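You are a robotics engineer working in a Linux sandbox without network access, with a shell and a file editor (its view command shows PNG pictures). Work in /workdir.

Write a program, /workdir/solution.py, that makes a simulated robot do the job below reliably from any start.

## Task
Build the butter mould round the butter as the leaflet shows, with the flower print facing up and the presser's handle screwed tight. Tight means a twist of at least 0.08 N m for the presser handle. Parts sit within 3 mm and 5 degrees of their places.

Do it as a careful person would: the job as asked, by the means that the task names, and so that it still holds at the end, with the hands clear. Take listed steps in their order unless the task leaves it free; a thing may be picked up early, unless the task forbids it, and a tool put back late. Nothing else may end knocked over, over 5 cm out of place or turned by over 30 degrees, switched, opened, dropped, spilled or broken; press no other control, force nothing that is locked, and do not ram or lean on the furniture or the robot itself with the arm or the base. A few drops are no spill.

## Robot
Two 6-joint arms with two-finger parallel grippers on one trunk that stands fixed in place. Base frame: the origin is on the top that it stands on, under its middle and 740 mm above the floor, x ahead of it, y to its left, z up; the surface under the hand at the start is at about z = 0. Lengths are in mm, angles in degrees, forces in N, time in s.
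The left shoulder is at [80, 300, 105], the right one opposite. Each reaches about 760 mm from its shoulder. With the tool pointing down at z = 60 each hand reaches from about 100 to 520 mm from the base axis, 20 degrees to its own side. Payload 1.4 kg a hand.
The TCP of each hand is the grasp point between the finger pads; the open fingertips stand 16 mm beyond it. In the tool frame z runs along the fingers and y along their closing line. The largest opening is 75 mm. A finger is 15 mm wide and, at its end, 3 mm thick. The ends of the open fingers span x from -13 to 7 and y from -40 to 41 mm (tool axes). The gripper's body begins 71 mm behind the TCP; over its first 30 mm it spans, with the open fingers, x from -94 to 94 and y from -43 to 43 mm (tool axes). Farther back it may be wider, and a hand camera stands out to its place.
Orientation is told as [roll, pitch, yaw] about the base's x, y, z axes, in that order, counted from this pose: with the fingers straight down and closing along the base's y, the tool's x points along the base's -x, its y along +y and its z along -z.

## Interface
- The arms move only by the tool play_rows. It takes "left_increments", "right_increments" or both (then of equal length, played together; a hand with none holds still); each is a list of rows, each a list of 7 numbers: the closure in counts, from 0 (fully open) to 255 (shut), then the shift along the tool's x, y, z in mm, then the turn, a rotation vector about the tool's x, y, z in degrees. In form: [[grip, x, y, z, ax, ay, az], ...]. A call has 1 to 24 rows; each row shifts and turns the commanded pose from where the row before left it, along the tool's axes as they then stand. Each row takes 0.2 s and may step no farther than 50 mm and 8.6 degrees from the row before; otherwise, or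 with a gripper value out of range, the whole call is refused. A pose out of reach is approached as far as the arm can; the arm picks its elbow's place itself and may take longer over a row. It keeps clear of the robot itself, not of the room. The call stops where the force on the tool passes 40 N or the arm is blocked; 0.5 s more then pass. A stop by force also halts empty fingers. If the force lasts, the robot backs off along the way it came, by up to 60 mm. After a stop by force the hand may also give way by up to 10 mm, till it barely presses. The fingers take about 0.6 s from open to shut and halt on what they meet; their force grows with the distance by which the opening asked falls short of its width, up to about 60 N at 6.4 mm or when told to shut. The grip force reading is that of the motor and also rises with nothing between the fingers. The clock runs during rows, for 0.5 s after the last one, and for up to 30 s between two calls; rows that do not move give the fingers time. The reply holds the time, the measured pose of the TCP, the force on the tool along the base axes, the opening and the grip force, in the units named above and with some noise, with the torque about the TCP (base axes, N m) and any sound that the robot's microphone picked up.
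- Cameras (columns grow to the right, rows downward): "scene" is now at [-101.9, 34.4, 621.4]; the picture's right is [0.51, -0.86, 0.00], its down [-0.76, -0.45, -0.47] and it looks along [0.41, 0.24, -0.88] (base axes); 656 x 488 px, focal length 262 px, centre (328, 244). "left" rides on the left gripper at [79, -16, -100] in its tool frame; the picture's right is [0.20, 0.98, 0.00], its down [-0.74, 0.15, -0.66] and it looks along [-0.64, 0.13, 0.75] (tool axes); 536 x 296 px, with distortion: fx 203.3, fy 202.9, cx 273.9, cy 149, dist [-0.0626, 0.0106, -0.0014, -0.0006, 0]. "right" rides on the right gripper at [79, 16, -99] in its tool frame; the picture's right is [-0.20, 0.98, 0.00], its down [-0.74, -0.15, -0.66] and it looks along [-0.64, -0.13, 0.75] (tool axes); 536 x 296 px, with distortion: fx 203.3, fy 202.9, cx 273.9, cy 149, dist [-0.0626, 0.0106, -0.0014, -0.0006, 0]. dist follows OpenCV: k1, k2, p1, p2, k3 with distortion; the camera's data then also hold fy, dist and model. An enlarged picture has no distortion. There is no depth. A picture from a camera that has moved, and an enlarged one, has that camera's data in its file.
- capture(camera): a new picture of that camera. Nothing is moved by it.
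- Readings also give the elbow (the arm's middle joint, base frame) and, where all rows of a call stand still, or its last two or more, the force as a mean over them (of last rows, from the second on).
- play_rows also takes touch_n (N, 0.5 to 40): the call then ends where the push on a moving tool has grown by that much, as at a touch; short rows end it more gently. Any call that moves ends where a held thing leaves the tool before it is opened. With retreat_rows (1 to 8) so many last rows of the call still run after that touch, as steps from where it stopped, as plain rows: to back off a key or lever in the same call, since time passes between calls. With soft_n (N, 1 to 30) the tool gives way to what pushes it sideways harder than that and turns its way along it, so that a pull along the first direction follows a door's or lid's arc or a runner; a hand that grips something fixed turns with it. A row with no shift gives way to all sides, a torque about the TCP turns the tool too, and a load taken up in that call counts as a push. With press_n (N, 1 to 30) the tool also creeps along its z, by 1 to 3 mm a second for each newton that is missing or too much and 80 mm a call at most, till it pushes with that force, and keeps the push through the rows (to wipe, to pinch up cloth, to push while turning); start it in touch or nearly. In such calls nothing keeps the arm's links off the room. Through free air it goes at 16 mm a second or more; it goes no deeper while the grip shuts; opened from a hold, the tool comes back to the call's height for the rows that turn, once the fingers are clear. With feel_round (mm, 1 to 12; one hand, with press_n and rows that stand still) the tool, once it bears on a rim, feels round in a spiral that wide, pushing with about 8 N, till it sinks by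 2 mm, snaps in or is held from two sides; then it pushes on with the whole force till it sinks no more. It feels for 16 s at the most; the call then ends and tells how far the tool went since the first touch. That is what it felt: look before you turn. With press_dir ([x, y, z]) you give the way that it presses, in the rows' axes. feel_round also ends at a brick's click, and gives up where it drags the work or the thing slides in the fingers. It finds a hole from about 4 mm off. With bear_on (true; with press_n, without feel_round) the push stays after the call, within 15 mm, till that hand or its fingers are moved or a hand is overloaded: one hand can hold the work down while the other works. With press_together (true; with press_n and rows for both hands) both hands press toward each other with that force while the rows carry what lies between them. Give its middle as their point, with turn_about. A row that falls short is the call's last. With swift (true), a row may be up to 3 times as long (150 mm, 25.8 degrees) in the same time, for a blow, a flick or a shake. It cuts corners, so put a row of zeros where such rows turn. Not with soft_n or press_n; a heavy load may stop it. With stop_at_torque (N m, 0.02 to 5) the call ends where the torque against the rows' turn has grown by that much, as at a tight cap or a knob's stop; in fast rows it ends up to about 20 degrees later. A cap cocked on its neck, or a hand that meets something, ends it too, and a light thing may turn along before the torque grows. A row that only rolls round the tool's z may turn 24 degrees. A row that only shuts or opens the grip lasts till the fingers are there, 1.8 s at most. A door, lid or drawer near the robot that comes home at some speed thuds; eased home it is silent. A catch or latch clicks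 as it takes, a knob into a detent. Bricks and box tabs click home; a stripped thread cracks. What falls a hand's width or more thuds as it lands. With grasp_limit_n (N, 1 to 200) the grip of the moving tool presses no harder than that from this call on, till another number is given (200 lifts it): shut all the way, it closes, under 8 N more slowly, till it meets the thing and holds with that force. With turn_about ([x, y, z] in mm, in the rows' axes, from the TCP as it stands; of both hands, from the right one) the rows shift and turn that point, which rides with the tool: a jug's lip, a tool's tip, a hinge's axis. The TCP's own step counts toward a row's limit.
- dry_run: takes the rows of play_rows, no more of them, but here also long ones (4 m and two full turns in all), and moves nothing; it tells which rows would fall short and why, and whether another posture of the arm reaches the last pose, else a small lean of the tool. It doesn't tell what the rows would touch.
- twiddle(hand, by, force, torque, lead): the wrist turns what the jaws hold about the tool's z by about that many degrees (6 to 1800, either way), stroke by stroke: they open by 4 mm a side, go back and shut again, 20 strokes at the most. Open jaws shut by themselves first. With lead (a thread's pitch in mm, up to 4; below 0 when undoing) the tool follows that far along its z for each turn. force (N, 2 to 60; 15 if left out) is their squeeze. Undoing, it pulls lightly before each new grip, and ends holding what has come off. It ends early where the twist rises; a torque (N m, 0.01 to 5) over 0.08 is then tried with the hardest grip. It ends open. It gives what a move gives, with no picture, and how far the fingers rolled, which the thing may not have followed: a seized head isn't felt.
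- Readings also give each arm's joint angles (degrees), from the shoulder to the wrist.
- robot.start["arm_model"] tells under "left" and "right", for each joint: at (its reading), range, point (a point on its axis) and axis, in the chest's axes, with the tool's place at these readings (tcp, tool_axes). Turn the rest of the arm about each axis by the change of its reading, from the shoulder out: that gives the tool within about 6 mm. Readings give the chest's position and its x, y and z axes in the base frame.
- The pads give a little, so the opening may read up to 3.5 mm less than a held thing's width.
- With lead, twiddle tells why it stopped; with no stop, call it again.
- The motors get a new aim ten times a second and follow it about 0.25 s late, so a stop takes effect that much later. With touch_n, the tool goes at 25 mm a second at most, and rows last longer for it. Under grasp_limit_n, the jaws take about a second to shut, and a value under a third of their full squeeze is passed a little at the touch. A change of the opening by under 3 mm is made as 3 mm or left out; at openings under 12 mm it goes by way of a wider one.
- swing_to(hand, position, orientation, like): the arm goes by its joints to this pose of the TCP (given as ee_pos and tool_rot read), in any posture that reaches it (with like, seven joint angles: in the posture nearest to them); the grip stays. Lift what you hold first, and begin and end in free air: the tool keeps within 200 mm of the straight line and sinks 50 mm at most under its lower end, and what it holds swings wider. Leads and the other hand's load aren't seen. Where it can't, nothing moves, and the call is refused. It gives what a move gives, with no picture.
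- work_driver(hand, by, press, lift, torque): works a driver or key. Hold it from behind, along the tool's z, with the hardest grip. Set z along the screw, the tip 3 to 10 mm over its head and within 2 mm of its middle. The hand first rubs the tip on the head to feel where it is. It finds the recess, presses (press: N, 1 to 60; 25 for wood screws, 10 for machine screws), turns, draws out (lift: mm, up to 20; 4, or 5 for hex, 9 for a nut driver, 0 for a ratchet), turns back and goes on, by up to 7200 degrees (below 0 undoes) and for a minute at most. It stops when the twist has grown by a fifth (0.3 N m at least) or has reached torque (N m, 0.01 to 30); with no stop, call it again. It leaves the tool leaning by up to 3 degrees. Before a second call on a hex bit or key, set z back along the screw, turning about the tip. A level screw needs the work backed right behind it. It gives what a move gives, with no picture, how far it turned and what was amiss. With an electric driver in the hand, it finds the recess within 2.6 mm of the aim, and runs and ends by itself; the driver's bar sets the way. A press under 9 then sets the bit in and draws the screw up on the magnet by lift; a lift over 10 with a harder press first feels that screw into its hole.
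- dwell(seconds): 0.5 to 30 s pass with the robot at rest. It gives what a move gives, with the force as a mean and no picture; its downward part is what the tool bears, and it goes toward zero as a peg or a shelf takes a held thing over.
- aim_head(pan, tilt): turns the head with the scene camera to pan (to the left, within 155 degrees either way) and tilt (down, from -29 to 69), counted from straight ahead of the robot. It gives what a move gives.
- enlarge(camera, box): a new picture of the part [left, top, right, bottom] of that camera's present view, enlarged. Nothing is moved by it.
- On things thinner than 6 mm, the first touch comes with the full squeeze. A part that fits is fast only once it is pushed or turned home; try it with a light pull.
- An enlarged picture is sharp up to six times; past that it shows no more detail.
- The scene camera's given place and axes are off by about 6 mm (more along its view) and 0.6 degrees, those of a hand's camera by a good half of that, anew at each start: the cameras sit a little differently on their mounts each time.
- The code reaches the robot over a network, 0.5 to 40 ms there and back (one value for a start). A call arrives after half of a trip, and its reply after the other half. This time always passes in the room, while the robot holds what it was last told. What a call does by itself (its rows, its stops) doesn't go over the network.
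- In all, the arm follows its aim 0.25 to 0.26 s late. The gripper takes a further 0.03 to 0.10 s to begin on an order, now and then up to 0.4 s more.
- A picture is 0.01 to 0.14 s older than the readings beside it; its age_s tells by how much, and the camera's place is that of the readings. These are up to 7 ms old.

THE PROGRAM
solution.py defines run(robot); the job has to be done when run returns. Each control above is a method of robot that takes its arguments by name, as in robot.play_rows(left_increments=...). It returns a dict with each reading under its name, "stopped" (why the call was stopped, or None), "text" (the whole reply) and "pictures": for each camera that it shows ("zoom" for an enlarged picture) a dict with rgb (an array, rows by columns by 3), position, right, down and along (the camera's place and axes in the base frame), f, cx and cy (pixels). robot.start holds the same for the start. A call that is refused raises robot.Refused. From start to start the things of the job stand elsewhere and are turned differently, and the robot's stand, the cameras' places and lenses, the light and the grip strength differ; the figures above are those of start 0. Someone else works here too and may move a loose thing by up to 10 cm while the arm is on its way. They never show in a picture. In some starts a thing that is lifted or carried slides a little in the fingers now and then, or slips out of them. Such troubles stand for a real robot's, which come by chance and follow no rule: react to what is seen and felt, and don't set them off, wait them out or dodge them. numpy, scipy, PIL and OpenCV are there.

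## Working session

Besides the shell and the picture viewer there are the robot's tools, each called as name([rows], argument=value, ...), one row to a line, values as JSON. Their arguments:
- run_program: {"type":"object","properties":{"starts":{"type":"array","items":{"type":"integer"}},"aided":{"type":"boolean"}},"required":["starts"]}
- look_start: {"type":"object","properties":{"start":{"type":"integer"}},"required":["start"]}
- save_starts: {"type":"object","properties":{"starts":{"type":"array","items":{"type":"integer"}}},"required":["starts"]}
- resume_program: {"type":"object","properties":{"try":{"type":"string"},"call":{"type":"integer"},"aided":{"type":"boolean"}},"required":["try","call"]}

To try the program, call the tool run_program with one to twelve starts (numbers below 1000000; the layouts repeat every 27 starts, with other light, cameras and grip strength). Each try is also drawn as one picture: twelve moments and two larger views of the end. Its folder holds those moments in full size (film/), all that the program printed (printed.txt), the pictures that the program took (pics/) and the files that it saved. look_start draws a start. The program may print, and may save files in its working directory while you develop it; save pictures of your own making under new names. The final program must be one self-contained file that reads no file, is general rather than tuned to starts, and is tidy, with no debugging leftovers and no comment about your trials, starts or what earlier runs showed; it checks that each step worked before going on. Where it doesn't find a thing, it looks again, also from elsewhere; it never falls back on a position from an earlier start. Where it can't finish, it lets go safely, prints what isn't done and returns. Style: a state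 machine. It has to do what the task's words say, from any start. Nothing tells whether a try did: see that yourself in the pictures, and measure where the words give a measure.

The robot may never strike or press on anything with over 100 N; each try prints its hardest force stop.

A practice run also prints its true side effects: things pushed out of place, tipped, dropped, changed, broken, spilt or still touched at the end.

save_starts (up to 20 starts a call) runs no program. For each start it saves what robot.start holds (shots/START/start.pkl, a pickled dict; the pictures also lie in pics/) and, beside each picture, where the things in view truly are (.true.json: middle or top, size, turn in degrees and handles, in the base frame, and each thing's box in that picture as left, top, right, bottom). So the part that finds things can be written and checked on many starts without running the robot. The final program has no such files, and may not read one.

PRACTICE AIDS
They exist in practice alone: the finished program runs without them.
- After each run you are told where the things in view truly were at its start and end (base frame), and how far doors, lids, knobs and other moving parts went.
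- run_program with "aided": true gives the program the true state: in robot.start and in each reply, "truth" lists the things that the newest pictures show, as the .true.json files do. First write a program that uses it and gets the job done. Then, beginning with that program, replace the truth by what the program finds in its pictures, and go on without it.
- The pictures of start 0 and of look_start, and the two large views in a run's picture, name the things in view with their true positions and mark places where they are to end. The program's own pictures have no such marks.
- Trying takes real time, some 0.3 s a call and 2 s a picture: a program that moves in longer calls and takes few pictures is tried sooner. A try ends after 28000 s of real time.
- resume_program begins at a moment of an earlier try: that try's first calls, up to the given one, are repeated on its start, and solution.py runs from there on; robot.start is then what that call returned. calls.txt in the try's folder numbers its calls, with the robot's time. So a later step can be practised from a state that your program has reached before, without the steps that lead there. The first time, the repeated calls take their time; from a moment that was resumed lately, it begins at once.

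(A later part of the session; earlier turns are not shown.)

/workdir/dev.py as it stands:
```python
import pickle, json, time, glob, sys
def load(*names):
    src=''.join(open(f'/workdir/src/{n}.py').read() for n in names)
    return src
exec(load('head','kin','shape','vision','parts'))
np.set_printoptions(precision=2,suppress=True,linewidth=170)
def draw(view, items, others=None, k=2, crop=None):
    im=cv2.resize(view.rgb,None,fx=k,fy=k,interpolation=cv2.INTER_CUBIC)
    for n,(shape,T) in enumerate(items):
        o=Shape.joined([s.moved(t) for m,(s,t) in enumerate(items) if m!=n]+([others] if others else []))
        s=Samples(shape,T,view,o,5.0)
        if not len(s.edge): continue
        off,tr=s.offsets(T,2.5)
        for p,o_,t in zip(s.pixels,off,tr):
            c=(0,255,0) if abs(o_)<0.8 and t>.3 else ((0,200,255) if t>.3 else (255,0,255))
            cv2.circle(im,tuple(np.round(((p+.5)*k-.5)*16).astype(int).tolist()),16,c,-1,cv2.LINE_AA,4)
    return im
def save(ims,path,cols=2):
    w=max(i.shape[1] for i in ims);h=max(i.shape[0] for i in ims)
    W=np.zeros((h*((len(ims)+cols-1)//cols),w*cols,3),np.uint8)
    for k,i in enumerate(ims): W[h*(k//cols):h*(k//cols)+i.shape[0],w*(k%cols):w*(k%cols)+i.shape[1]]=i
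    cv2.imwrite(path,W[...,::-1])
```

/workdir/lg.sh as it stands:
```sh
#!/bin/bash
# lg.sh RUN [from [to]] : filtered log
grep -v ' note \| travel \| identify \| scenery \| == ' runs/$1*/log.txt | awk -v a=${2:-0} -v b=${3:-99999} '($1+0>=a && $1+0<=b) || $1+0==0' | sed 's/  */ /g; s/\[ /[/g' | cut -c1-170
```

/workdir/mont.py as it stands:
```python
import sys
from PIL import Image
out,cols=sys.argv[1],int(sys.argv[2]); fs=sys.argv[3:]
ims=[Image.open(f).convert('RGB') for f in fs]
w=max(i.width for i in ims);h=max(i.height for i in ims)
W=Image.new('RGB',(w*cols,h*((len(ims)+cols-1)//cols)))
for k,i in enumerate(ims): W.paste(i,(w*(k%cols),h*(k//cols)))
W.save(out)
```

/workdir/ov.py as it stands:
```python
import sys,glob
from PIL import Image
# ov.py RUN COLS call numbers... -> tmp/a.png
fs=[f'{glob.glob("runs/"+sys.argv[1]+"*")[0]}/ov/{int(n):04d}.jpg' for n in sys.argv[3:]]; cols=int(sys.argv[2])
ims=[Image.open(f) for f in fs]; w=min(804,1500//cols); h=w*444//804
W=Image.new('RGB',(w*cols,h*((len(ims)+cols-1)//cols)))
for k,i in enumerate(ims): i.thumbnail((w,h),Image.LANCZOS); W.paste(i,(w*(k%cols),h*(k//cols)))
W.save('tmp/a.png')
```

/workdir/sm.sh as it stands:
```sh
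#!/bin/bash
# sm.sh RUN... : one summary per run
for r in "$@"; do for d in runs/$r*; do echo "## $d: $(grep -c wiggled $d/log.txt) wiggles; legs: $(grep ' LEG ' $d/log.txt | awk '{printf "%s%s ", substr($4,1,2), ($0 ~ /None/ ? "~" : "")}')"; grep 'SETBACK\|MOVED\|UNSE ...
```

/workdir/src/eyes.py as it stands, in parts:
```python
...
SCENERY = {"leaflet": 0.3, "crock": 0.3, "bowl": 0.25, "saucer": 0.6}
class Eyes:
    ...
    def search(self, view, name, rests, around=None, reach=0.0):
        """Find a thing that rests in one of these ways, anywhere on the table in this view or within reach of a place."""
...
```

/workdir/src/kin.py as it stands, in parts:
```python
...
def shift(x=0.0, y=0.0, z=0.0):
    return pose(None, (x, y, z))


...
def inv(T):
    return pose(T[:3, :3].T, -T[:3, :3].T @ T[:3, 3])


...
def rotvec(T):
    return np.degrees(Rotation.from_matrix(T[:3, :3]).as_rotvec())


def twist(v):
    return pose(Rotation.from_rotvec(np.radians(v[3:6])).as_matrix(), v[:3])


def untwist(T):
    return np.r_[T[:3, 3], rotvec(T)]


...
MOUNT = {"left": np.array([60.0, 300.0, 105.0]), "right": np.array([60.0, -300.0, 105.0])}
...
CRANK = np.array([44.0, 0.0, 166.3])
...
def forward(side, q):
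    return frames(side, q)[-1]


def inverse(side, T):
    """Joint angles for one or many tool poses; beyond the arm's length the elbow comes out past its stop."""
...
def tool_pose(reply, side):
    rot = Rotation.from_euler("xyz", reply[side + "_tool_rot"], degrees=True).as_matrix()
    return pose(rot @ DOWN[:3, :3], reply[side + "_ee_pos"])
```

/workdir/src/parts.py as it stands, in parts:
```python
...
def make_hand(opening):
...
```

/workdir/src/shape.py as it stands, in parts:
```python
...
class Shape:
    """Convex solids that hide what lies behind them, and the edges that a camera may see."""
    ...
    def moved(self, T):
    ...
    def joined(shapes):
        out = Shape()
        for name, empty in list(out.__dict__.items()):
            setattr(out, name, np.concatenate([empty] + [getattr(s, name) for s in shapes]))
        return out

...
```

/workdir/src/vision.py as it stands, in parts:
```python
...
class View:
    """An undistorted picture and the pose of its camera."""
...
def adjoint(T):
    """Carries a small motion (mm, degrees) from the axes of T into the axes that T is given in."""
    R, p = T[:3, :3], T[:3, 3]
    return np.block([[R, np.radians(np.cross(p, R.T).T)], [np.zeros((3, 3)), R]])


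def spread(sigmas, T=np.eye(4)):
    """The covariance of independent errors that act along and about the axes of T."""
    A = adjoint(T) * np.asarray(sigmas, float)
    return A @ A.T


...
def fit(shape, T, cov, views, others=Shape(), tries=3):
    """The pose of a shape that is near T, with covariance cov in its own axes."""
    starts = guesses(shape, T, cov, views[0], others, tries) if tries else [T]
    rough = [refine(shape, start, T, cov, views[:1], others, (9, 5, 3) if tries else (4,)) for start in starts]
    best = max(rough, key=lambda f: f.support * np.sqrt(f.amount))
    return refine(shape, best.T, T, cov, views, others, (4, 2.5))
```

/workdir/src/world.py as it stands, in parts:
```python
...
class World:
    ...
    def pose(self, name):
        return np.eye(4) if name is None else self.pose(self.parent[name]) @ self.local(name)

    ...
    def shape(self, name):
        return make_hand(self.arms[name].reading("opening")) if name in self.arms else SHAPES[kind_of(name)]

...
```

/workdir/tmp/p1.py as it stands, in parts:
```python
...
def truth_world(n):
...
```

```bash
cd /workdir && ./sm.sh 013; grep -h true_up runs/013*/log.txt | grep -v == | sed 's/  */ /g' | cut -c1-200; ./lg.sh 013_start3 24;  ./lg.sh 013_start0 100; ./lg.sh 013_start9 120
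```

```text
## runs/013_start0: 3 wiggles; legs: pl pl~ pl pl~ pl pl~ pl pl~ pl pl bu si 
 30 46 MOVED [-24.43 21.91 0.01 0. 0. 0.75]
 38 71 MOVED [ 29.38 -18.24 0.02 0.01 -0. -0.68]
 45 95 MOVED [-24.45 16.48 -0. -0. -0. 0.35]
 52 120 MOVED [ 24.59 -15.64 0.02 -0. 0. -0.46]
 59 144 MOVED [-24.19 15.47 0. -0. -0. 0.5 ]
 66 168 MOVED [ 23.52 -14.96 0.02 -0. -0. -0.57]
 73 192 MOVED [-23.59 15.98 0. -0. -0. 0.52]
 80 217 MOVED [ 23.17 -15.55 0.01 -0. -0. -0.53]
 87 241 MOVED [-22.55 14.14 0.01 -0. -0. 0.66]
 173 334 SETBACK the side 1 does not go in
 173 334 END real 356.61 cpu 23.24
## runs/013_start1: 0 wiggles; legs: 
 24 29 SETBACK the plate is out of reach
 24 29 END real 38.84 cpu 5.75
## runs/013_start3: 0 wiggles; legs: pl 
 30 49 STOPPED reach , approached as far as the arm can: row 3 (row 3: the arm would meet the robot's body; short by 17.0 mm and 0.0 degrees) right_ee_pos: [-425.2, -787.6
 30 49 SETBACK no way down to the part
 30 49 END real 52.18 cpu 6.82
## runs/013_start9: 0 wiggles; legs: pl bu si si 
 131 160 STOPPED play_rows stopped in row 4 (right hand): the held thing left the tool; the commanded pose is now the measured one
 131 160 SETBACK lost the side 1
 131 160 END real 204.45 cpu 17.20
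 27 40 true_up ['base', 'rack', 'butter', 'yoke 1', 'yoke 2'] 0.74 406 31.03 [-17.14 -19.49 30.29 -3.35 7.09 -1.72]
 35 67 true_up ['plate', 'presser', 'handle'] 0.47 92 1.50 [-3.04 3.45 -0.23 -0.49 -0.22 2.7 ]
 26 42 true_up ['base', 'rack', 'butter', 'plate', 'presser', 'yoke 2'] 0.86 335 2.68 [ 9.63 16.9 5.25 2.9 -0.78 -0.19]
 26 41 true_up ['base', 'butter', 'yoke 2'] 0.86 175 9.12 [19.92 -9.68 10.84 -3.06 -0.95 5.71]
 26 42 true_up ['base', 'rack', 'butter', 'plate', 'presser', 'yoke 2'] 0.86 335 2.68 [9.63 16.9 5.25 2.9 -0.78 -0.19]
 30 49 STOPPED reach , approached as far as the arm can: row 3 (row 3: the arm would meet the robot's body; short by 17.0 mm and 0.0 degrees) right_ee_pos: [-425.2, -787.
 30 49 SETBACK no way down to the part
 30 49 END real 52.18 cpu 6.82
 102 259 watch True [1.25 0.67 20.88 -0.43 -0.26 0.85] in hand [0.53 -0.2 0.79 -0.56 0.6 -0.38]
 103 260 fk [0.44 -0.72 14.88 -0.36 -0.13 0.59] [0.38 0.49 0.82 -0.83 -0.41 0.44]
 105 260 watch True [-0.7 -1.03 14.83 -0.75 -0.27 0.56] in hand [0.59 -0.29 0.85 -0.85 0.6 -0.41]
 106 262 fk [0.21 -0.51 9.73 -0.16 -0.3 0.41] [0.4 0.22 1.05 -1.02 -0.56 0.7 ]
 108 262 watch True [-0.42 -0.8 9.64 -0.41 -0.38 0.41] in hand [0.6 -0.34 0.91 -1.1 0.59 -0.42]
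 109 264 pushed [0.88 0.38 2.04 -0.02 -0.14 -0.02] [1.6, 0.0, 4.5]
 112 265 watch True [0.6 0.1 2.08 -0.13 -0.16 0.05] in hand [0.57 -0.38 0.97 -1.3 0.57 -0.42]
 117 268 CHECK plate True [0.3 -0.19 0.87 -0.34 -0.05 0.01]
 117 268 LEG butter left butter lean 5.00 [-0.87 0. 32.51] 0.24 [422.18 366.77 39.9 ]
 126 280 grasp [-2.09 1.6 -0.13 -0.42 -0.17 0.39] 44.60 6.50
 132 288 watch True [-1.27 -0.12 16.17 0.36 0.01 -0.18] in hand [-5.43 -0.02 3.96 0.12 -0.55 0.19]
 133 290 fk [-0.2 0.48 10.03 0.07 -0.11 -0.16] [0.13 -1.78 0.95 -0.85 0.25 -0.64]
 135 290 watch True [-0.6 -0.36 9.69 0.21 -0.17 -0.18] in hand [-5.47 -0.04 4.04 0.17 -0.51 0.22]
 136 291 fk [0.68 -0.08 4.3 0.23 -0.11 0.45] [-0.04 -1.81 0.72 -0.71 0.4 -0.3 ]
 138 291 watch True [0.25 0.07 3.93 0.43 -0.15 0.36] in hand [-5.48 -0.06 4.07 0.21 -0.48 0.25]
 139 293 pushed [-0.35 -0.96 -2.89 -0.08 -0.01 0.16] [1.0, 1.0, 0.0]
 141 293 watch True [-0.34 -1.37 -1.85 -0.01 0.04 0.18] in hand [-5.49 -0.05 4.09 0.22 -0.48 0.22]
 146 297 CHECK butter True [-0.67 -0.98 0.68 0.6 0.05 0.36]
 146 297 LEG side 1 left side A lean 10.00 [-73.26 -0. 72.89] 0.27 [416.44 334.36 19.9 ]
 155 308 grasp [-0.06 1.01 -1.23 0.1 -0.27 -0.03] 11.50 59.60
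 161 316 watch True [2.5 5.38 23.56 0.2 -0.3 -0.36] in hand [1.03 -0.11 -2.11 -0.3 0.08 0.04]
 162 318 fk [0.49 0.41 14.77 -0.06 -0.15 0.18] [0.3 -0.35 1.24 -0.56 0.39 0.42]
 164 318 watch True [1.01 0.51 15.86 -0.05 -0.26 0.01] in hand [1.19 -0.18 -2.29 -0.34 0.15 0.1 ]
 165 319 fk [1.07 0.41 11.22 0.02 -0.2 0.07] [0.3 -1.8 1.27 -0.75 0.03 0.4 ]
 167 319 watch True [1.1 0.05 10.76 -0.03 -0.33 0.08] in hand [1.24 -0.19 -2.35 -0.33 0.2 0.11]
 168 321 pushed [0.67 0. 9.56 -0.18 0.34 0.04] [5.2, -1.0, 3.1]
 169 326 wiggled [2.01 0.16 6.25 -0.01 0.05 0.21] [4.3, -0.7, 3.0]
 170 330 wiggled [0.21 0.46 6.48 -0.02 0.26 0.33] [5.4, 0.1, 2.3]
 171 334 wiggled [-0.64 0.17 6.21 0.22 0.58 0.21] [5.3, 0.2, 2.5]
 173 334 watch True [-0.84 -0.74 5.86 0.3 0.52 0.14] in hand [1.18 -0.15 -2.27 -0.29 0.2 0.08]
 173 334 SETBACK the side 1 does not go in
 173 334 END real 356.61 cpu 23.24
 120 148 CHECK side 2 True [0.32 -0.47 0.75 -0.23 0.19 -0.25]
 120 148 LEG side 1 right side B lean -5.00 [75.87 0. 72.46] 0.41 [443.05 -215.48 19.95]
 129 157 grasp [-0.22 -0.87 0.17 0.05 0.06 -0.03] 11.50 55.30
 131 160 STOPPED play_rows stopped in row 4 (right hand): the held thing left the tool; the commanded pose is now the measured one
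 131 160 SETBACK lost the side 1
 131 160 END real 204.45 cpu 17.20
```

```bash
cd /workdir && awk '($1>=3 && $1<=12 || $1>=24 && $1<=45)' runs/013_start0/log.txt | grep -v '==' | sed 's/  */ /g' | cut -c1-130; python3 ov.py 013_start0 2 27 30 35 38
```

```text
 3 4 note left 0.89 68 9.89 [ 1.85 -3.86 -4.72 0.1 0.02 0.12] True
 5 5 note left 0.90 60 0.23 [ 0.04 -0.07 -0.25 -0.04 0.02 -0.05] True
 5 5 lens left [ 3.25 -1.34 5.47 -0.04 0.08 -0.01]
 10 18 note right 0.88 64 2.26 [ 1.74 2.5 0.73 -0.1 0.12 -0.1 ] True
 12 19 note right 0.88 57 0.16 [ 0.08 -0.08 -0.01 0.01 0.01 -0.02] True
 12 19 lens right [-1.73 1.84 0.93 -0.15 -0.13 0.05]
 24 28 identify handle [345. -45.] 0.87 0.34 0.52 True
 24 28 LEG plate left plate lean 0.00 [-21. 0. 18.5] 4.23 [432.75 360.68 27.99]
 24 28 travel left [ 9.25 -15. 105. 80. 0. 0. ] 1
 27 40 true_up ['base', 'rack', 'butter', 'yoke 1', 'yoke 2'] 0.74 406 31.03 [-17.14 -19.49 30.29 -3.35 7.09 -1.72]
 27 40 note base 0.84 86 0.78 [-0.14 -1.77 0.12 -0.21 -0.03 0.04] True
 27 40 note rack 0.74 222 1.64 [-1.09 0.5 -1.08 0.07 0.03 -0.06] True
 27 40 note butter 0.90 28 0.27 [-0.01 0.15 -0.38 0.02 -0.05 -0.02] True
 27 40 note yoke 1 0.77 33 0.14 [ 0.02 -0.09 0.31 -0.05 0.01 -0.01] True
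 27 40 note yoke 2 0.73 31 0.02 [-0.06 0. -0.05 0.01 0. -0. ] True
 28 42 travel left [-83.06 -15.24 122.36 65.25 0.77 20.91] 1
 30 46 note presser 0.44 11 6.14 [-0.63 -7.66 4.94 -0.72 0.1 0.04] False
 30 46 note handle 0.10 18 0.01 [ 0.23 -0.07 0.2 0. -0.01 -0.03] False
 30 46 note plate 0.11 58 3.40 [ 0.36 -6.56 -0.08 -0.19 -0.07 0.05] False
 30 46 note plate 0.93 46 5.74 [-27.41 19.36 0.99 0.01 0.22 0.59] True
 30 46 MOVED [-24.43 21.91 0.01 0. 0. 0.75]
 30 46 LEG plate right None lean 0.00 [42. 0. 18.5] 9.38 [ 210. -180. 0.]
 30 46 travel left [135. 60. 25. 30. 0. 0.] 4
 32 58 travel right [ 60. -15. 105. 80. 0. 0.] 4
 35 67 true_up ['plate', 'presser', 'handle'] 0.47 92 1.50 [-3.04 3.45 -0.23 -0.49 -0.22 2.7 ]
 35 67 note plate 0.15 41 0.69 [ 0.01 1.76 1.83 0.26 -0.23 0.2 ] False
 35 67 note presser 0.80 46 0.17 [ 1.47 -0.42 0.11 -0. -0.06 0.16] True
 35 67 note handle 0.71 6 0.07 [ 0.36 -0.52 -0.27 -0.11 -0.06 -0.01] False
 36 69 travel right [88.28 43.48 50.46 82.63 -0.06 7.14] 1
 38 71 note base 0.72 20 1.75 [ 4.95 -4.66 3.56 -0.23 0.29 0.67] True
 38 71 note rack 0.00 0 0.00 [0. 0. 0. 0. 0. 0.] False
 38 71 note butter 0.58 30 2.05 [ 1.36 -2.6 0.82 -0.08 0.45 0.13] True
 38 71 note plate 0.16 35 2.85 [-2.21 6.07 -1.01 -0.45 0.16 0.1 ] False
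 38 71 note plate 0.88 64 8.37 [ 28.38 -18.87 4.11 0.7 -0.09 -0.61] True
 38 71 MOVED [ 29.38 -18.24 0.02 0.01 -0. -0.68]
 38 71 LEG plate left plate lean -10.00 [-40.26 0. 19.3 ] 5.09 [427.97 365.31 28. ]
 38 71 travel right [-135. 60. 25. 30. 0. 0.] 4
 42 85 travel left [-85.25 -11.06 120.88 72.25 3.51 18.57] 4
 45 95 note presser 0.00 1 0.00 [ 0. 0. -0. 0. -0. -0.] False
 45 95 note handle 0.10 18 0.02 [ 0.55 -0.12 0.05 -0.01 -0.02 -0.06] False
 45 95 note plate 0.45 49 19.07 [-3.91 16.92 -0.2 0.36 0.06 -0.13] False
 45 95 note plate 0.89 46 4.59 [-25.21 16.95 -0.15 0.01 -0.03 0.33] True
 45 95 MOVED [-24.45 16.48 -0. -0. -0. 0.35]
 45 95 LEG plate right None lean 0.00 [42. 0. 18.5] 7.15 [ 210. -180. 0.]
 45 95 travel left [135. 60. 25. 30. 0. 0.] 4
```

View /workdir/tmp/a.png

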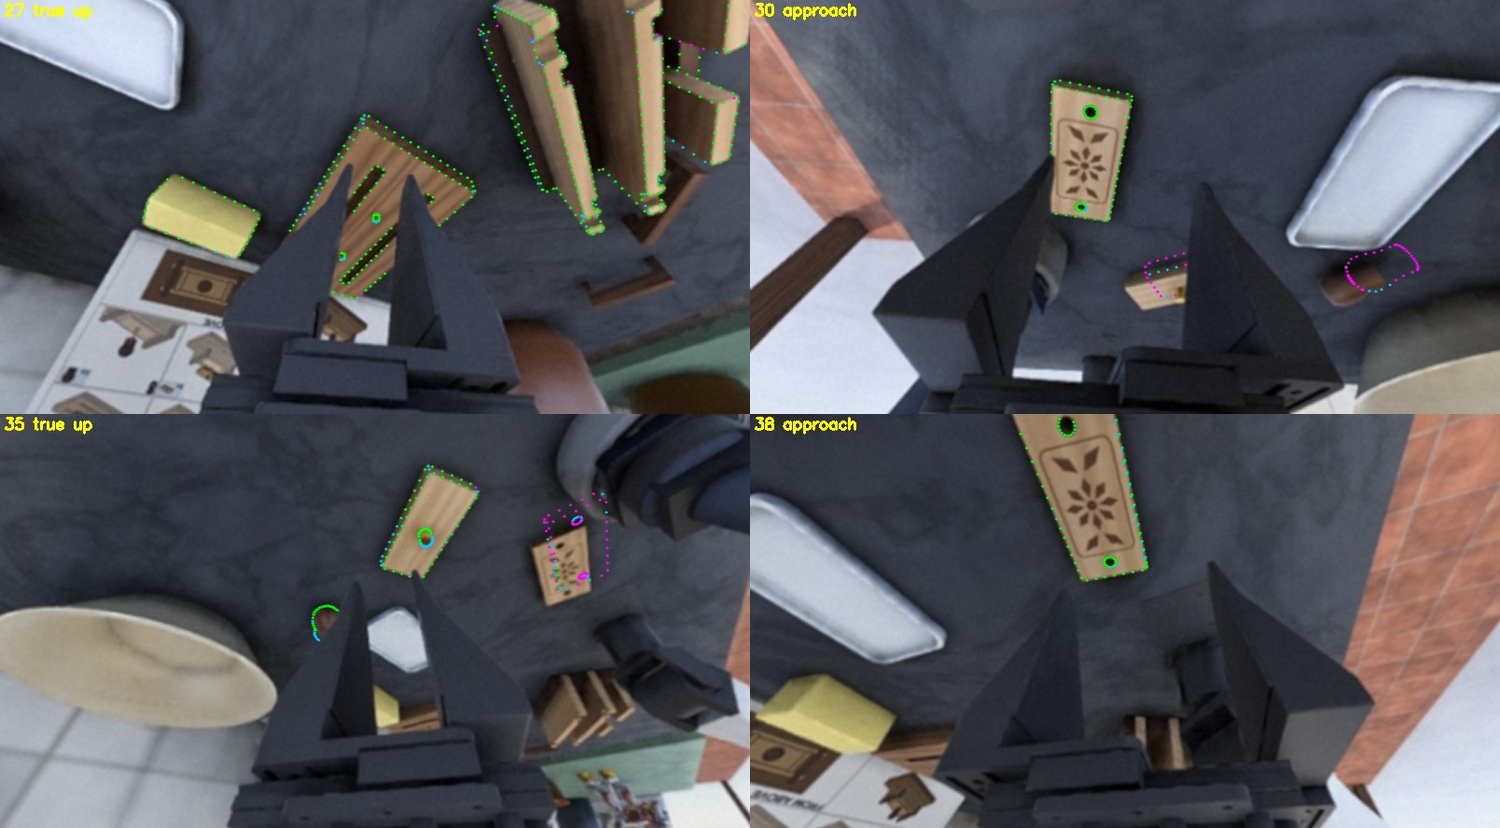

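```bash
cd /workdir && cat runs/013_start0/pics/0*_left.json | head -c 700; echo; ls runs/013_start0/pics | grep 'left.png\|right.png' | tr '\n' ' '; grep capture runs/013_start0/calls.txt | awk '{printf "%s ",$1}'; python3 - <<'E'
import pickle
s=pickle.load(open('/workdir/shots/0/start.pkl','rb')); print([k for k in s]); print(s['arm_model']['left'])
E
```

```text
{"position": [320.0, 278.9, 201.6], "right": [-0.206, 0.9785, -0.0036], "down": [0.7496, 0.1601, 0.6423], "along": [0.629, 0.1296, -0.7665], "f": 203.3, "cx": 273.9, "cy": 149.0, "fy": 202.9, "dist": [-0.0626, 0.0106, -0.0014, -0.0006, 0], "model": "radial", "age_s": 0.111}{"position": [396.9, 222.9, 320.3], "right": [0.1248, 0.9725, -0.197], "down": [-0.476, 0.233, 0.8481], "along": [0.8705, -0.0121, 0.492], "f": 203.3, "cx": 273.9, "cy": 149.0, "fy": 202.9, "dist": [-0.0626, 0.0106, -0.0014, -0.0006, 0], "model": "radial", "age_s": 0.115}{"position": [397.5, 222.7, 319.6], "right": [0.1255, 0.9723, -0.197], "down": [-0.4745, 0.2332, 0.8488], "along": [0.8713, -0.013, 0.4907], "f": 203.3, "
000_left.png 000_right.png 003_left.png 006_left.png 013_right.png 015_right.png 032_left.png 036_left.png 043_right.png 047_right.png 057_left.png 067_right.png 077_left.png 086_right.png 095_left.png 104_right.png 113_left.png 116_left.png 118_left.png 126_left.png 128_left.png 131_left.png 134_left.png 138_left.png 143_left.png 148_left.png 150_left.png 157_left.png 159_left.png 163_left.png 166_left.png 169_left.png 174_left.png 178_left.png 181_left.png 188_left.png 190_left.png 193_left.png 196_left.png 203_left.png 3 5 10 12 15 27 30 35 38 45 52 59 66 73 80 87 90 92 99 101 104 107 111 116 120 122 129 131 134 137 140 145 149 151 158 160 163 166 172 ['stopped', 'text', 'time_s', 'left_ee_pos', 'left_tool_rot', 'left_force',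 'left_torque', 'left_opening', 'left_finger_force', 'left_joint angles', 'left_elbow', 'right_ee_pos', 'right_tool_rot', 'right_force', 'right_torque', 'right_opening', 'right_finger_force', 'right_joint angles', 'right_elbow', 'chest position', 'chest axes', 'head pan, tilt', 'pictures', 'arm_model']
{'at': [0.43, 25.51, 0.0, 78.75, 76.77, 89.58, 0.63], 'range': [[-148.0, 173.0], [-88.0, 118.0], [0.0, 0.0], [2.0, 175.0], [-88.0, 88.0], [2.0, 178.0], [-118.0, 118.0]], 'point': [[60.0, 300.0, -40.9], [80.0, 299.8, 0.0], [80.0, 299.8, 0.0], [193.7, 299.0, 238.3], [445.9, 297.1, 236.1], [484.1, 296.8, 161.4], [443.9, 296.9, 126.8]], 'axis': [[0.0, 0.0, -1.0], [0.0074, 1.0, 0.0], [0.0, 0.0, 0.0], [0.0074, 1.0, 0.0], [0.0074, 1.0, 0.0], [0.9998, -0.0074, -0.018], [0.0181, 0.0071, 0.9998]], 'slides': [False, False, False, False, False, False, False], 'tcp': [397.6, 295.8, -3.4], 'tool_axes': [[-0.9998, -0.0036, 0.0181], [-0.0038, 1.0, -0.0071], [-0.0181, -0.0071, -0.9998]]}
```

```bash
cd /workdir && cat > tmp/c1.py <<'E'
import sys; A=sys.argv[1:]; sys.argv=sys.argv[:1]
exec(open('tmp/p1.py').read().split("if __name__")[0]); import re
from PIL import Image
def errors(run,limit=99):
    n=int(run.split('start')[1])%27; w=truth_world(n); log=open(f'runs/{run}/log.txt').read()
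    things=[m for m in w.things() if m not in SCENERY]
    scene=Shape.joined([w.shape(m).moved(w.pose(m)) for m in things]); out=[]
    for side in MOUNT:
        j=json.load(open(f'runs/{run}/pics/000_{side}.json')); mount=w.value[side+' camera']
        lens=mount@twist(np.array(re.search(rf'lens {side} \[(.*)\]',log)[1].split(),float)); last=None
        for f in sorted(glob.glob(f'runs/{run}/pics/*_{side}.png'))[3:][:limit]:
            j=json.load(open(f[:-3]+'json')); j['rgb']=np.array(Image.open(f).convert('RGB')); v=View(j)
            tool=v.T@inv(mount); q=inverse(side,tool)
            if last is not None and np.abs(q-last).max()<4: continue
            last=q; v.T=tool@lens
            cov=spread([5,5,5,2.5,2.5,2.5],tool)+spread([3,3,3,1.5,1.5,1.5],tool@shift(*-CRANK))
            r=fit(scene,np.eye(4),cov,[v],make_hand(60).moved(tool),6)
            true=inv(r.T)@tool; e=np.r_[true[:3,3]-tool[:3,3],rotvec(true@inv(tool))]
            sd=np.sqrt(np.diag(adjoint(inv(tool))@r.cov@adjoint(inv(tool)).T))
            if r.support>0.45 and r.amount>60:
                out.append((side,q,tool,true)); print(side,f[-13:-4],q.round(0),'%.2f %d'%(r.support,r.amount),'world',e.round(1),'dq',(inverse(side,true)-q).round(1),'sd',sd[[0,4]].round(1))
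    return out
for run in A: errors(run,16)
E
python3 tmp/c1.py 013_start0 013_start9 | sed 's/  */ /g'
```

```text
left /032_left [ 9. -14. 104. 81. 0. -1.] 0.71 422 world [-0.2 -6.6 -3.1 -2.2 7.6 1.9] dq [-0.6 6.5 -3.7 5.1 -0.8 -2.7] sd [0.4 0.1]
left /126_left [11. 17. 88. 66. 1. 23.] 0.68 204 world [-3.6 -8.8 -2.2 -2.4 7.2 1.3] dq [-0.7 6.3 -7.5 8.8 -0.9 -2. ] sd [0.6 0.4]
left /128_left [11. 19. 95. 59. 1. 21.] 0.71 195 world [-2.8 -8.9 -1.6 -2.5 7.4 1.3] dq [-0.7 6.5 -7.9 9.2 -0.9 -2.1] sd [0.3 0.3]
left /138_left [12. 19. 98. 55. -0. 23.] 0.75 189 world [-2.6 -8.9 -1.1 -2.5 7.7 1.7] dq [-0.7 6.7 -8.4 9.8 -0.8 -2.4] sd [0.2 0.3]
left /143_left [12. 19. 95. 60. -0. 23.] 0.80 195 world [-2.1 -8.1 -2.7 -2.5 7.4 1.6] dq [-0.6 6.7 -7.9 9. -0.9 -2.2] sd [0.3 0.2]
left /148_left [-17. 33. 56. 80. -5. 87.] 0.75 76 world [-15.4 7.8 -10.8 1.2 8. 1. ] dq [ 0.8 5.1 -6.8 9.6 -1.1 -0.3] sd [1.6 0.7]
left /150_left [-18. 33. 69. 72. -4. 86.] 0.72 72 world [-13.9 8.6 -9.7 1.8 6.8 0.9] dq [ 0.7 3.8 -4.2 7.4 -0.4 -0.2] sd [1. 0.8]
right 043_right [ 60. -15. 105. 81. -0. -1.] 0.65 119 world [-2.8 1.7 -0.3 0.6 0.4 -2.9] dq [ 0.1 -0.3 0.3 -0.3 0.1 3.1] sd [1.2 0.4]
right 047_right [88. 45. 48. 83. -0. 7.] 0.85 120 world [-3.4 -0.5 -6.3 0.4 -0. -3. ] dq [ 0.2 -1.3 3.7 -2.7 -0.3 3.3] sd [0.8 0.3]
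right 067_right [87. 42. 52. 80. 0. 6.] 0.85 123 world [-4. 0.1 -6.7 0.2 -0. -3. ] dq [ 0.4 -0.7 2.7 -2.2 -0.4 3.3] sd [0.8 0.3]
right 031_right [ 13. -14. 104. 81. 0. 1.] 0.76 240 world [-1. -3.3 0.2 -1. 3.2 -5.2] dq [-1.1 2.6 -1.9 2.7 -0.8 4.1] sd [0.5 0.2]
right 035_right [-62. 42. 49. 79. -8. 54.] 0.86 126 world [10.5 10. -3.1 3.3 0.6 -4.9] dq [ 1.3 3.5 -5.5 6. 0.3 6.3] sd [0.6 0.4]
right 037_right [-64. 40. 66. 65. -8. 54.] 0.83 128 world [11. 10.6 -3.9 3.1 0.8 -4.9] dq [ 1.5 2.5 -3.4 4.9 0. 6.5] sd [0.2 0.3]
right 048_right [ 15. 19. 89. 66. 11. -80.] 0.58 399 world [-4.9 -8.9 -2. -1.7 3.9 -5.3] dq [-0.8 2.6 -3.1 4. -1. 4.5] sd [0.6 0.1]
right 050_right [ 16. 20. 93. 61. 10. -80.] 0.56 377 world [-4.9 -9.1 -1.1 -1.7 3.8 -5.2] dq [-0.8 2.4 -3.1 4.1 -0.9 4.4] sd [0.5 0.1]
right 061_right [ 16. 21. 96. 57. 10. -80.] 0.63 365 world [-4.8 -8.4 -1.1 -1.8 3.8 -5.1] dq [-0.7 2.4 -3.2 4.2 -1. 4.4] sd [0.6 0.1]
right 066_right [ 16. 20. 92. 62. 10. -81.] 0.64 387 world [-4.7 -8.2 -2. -1.8 3.8 -5.1] dq [-0.7 2.5 -3.1 4. -1. 4.4] sd [0.5 0.1]
right 073_right [ 33. -17. 114. 81. -13. 98.] 0.69 211 world [ 5.2 -9.7 -2. -1.8 1.5 -4.8] dq [-2.4 2. -1. 1.8 -0.7 2.5] sd [0.9 0.2]
right 075_right [ 34. -15. 127. 69. -13. 99.] 0.72 206 world [ 5.5 -11.3 -1.5 -1.8 1.3 -4.6] dq [-2.9 1.8 -1. 1.6 -0.7 1.9] sd [0.3 0.2]
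right 085_right [ 13. 18. 86. 70. 15. -82.] 0.50 393 world [-5.6 -6.1 -1.9 -1.8 4.3 -4.9] dq [-0.3 2.6 -3.3 4.1 -1.1 4.6] sd [1.1 0.2]
right 087_right [ 14. 18. 90. 65. 13. -81.] 0.51 402 world [-5.2 -7.3 -1.6 -1.7 4.2 -5. ] dq [-0.5 2.7 -3.4 4.2 -1.1 4.6] sd [1. 0.2]
right 097_right [ 15. 18. 94. 60. 13. -80.] 0.49 402 world [-5.1 -8.3 -1.8 -1.9 4.2 -5.1] dq [-0.6 2.6 -3.3 4.3 -1.3 4.5] sd [1.1 0.2]
```

```bash
cd /workdir && cat >> tmp/c1.py <<'E'
E
sed -i 's/^for run in A.*//' tmp/c1.py; sed -i 's/; print(side,f\[-13.*$//' tmp/c1.py; cat >> tmp/c1.py <<'E'
from scipy.optimize import least_squares
for run in A:
    D=errors(run,200); pickle.dump(D,open(f'tmp/err_{run}.pkl','wb'))
    st=pickle.load(open(f'shots/{int(run.split("start")[1])%27}/start.pkl','rb'))
    for side in MOUNT:
        d=[x for x in D if x[0]==side]
        if len(d)<3: continue
        def res(x): return np.array([untwist(inv(shift(*x[6:9])@forward(side,q+x[:6]))@true)*[1,1,1,3,3,3] for _,q,_,true in d])
        r=least_squares(lambda x:np.r_[res(x).ravel(),x[:6]/3,x[6:]/30],np.zeros(9),loss='soft_l1'); x=r.x
        q0=inverse(side,tool_pose(st,side)); e0=(shift(*x[6:9])@forward(side,q0+x[:6]))[:3,3]-forward(side,q0)[:3,3]
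        print(run,side,len(d),'dq',x[:6],'t',x[6:],'start err',e0,'rms',np.sqrt((res(x)**2).mean(0))/[1,1,1,3,3,3])
        if len(d)<12: print(res(x)/[1,1,1,3,3,3])
E
python3 tmp/c1.py 013_start0 010_start9 010_start0 | sed 's/  */ /g'
```

```text
013_start0 left 7 dq [-2.62 -0.11 0.18 7.66 -0.84 -4.12] t [26.73 17.3 -5.68] start err [-6.12 -2.01 2.94] rms [1.11 2.64 1.3 0.38 0.18 0.37]
[[-2.7 -6.52 0.18 -0.1 0.09 -0.52]
 [ 0.47 -0.66 -0.91 -0.05 -0.16 0.13]
 [-0.02 -0.44 -1.02 0.06 -0.02 0.13]
 [-0.11 -0.1 -1.42 0.03 0.3 -0.21]
 [-0.44 0.71 0.47 0.05 -0.07 -0.12]
 [ 0.58 -2.2 0.7 -0.12 -0.08 0.39]
 [ 0.8 -0.51 2.68 -0.99 0.3 0.65]]
013_start0 right 3 dq [-0.48 1.39 -1.17 -0.47 -0.06 2.52] t [-6.01 -5.86 -0.94] start err [ 0.87 -6.92 -5.06] rms [0.5 0.66 0.31 0.24 0.1 0.03]
[[-0.62 0.89 -0.03 -0.3 -0.09 0. ]
 [ 0.54 -0.7 -0.35 0.12 -0.14 0.04]
 [ 0.27 0.12 0.41 0.26 0.05 -0.04]]
010_start9 right 21 dq [ 0.26 0.31 -0.23 3.54 -0.88 5.25] t [12.36 -2.67 -2.09] start err [-1.24 0.17 0.56] rms [1.36 0.68 1.47 0.91 0.75 0.24]
010_start0 left 4 dq [-0.26 0.32 0.03 7.38 -0.62 -1.38] t [27.43 3.86 -4.27] start err [-3.05 -0.15 2.26] rms [0.45 1.16 0.95 0.04 0.17 0.21]
[[ 0.74 -0.96 -1.09 0.02 -0.27 0.28]
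 [-0.43 -0.13 0.98 0.05 0.01 0.05]
 [-0.26 -0.1 -0.82 -0.04 0.18 -0.05]
 [ 0.03 2.11 0.91 -0.02 0.08 -0.3 ]]
```

```bash
cd /workdir && python3 ov.py 013_start0 2 158 166 172 173; ls runs/013_start9/film; python3 mont.py tmp/b.png 2 $(ls runs/013_start9/film/* | tail -3)
```

```text
00_0s.png
01_11s.png
02_24s.png
03_47s.png
04_59s.png
05_72s.png
06_82s.png
07_97s.png
08_109s.png
09_134s.png
10_151s.png
11_160s.png
```

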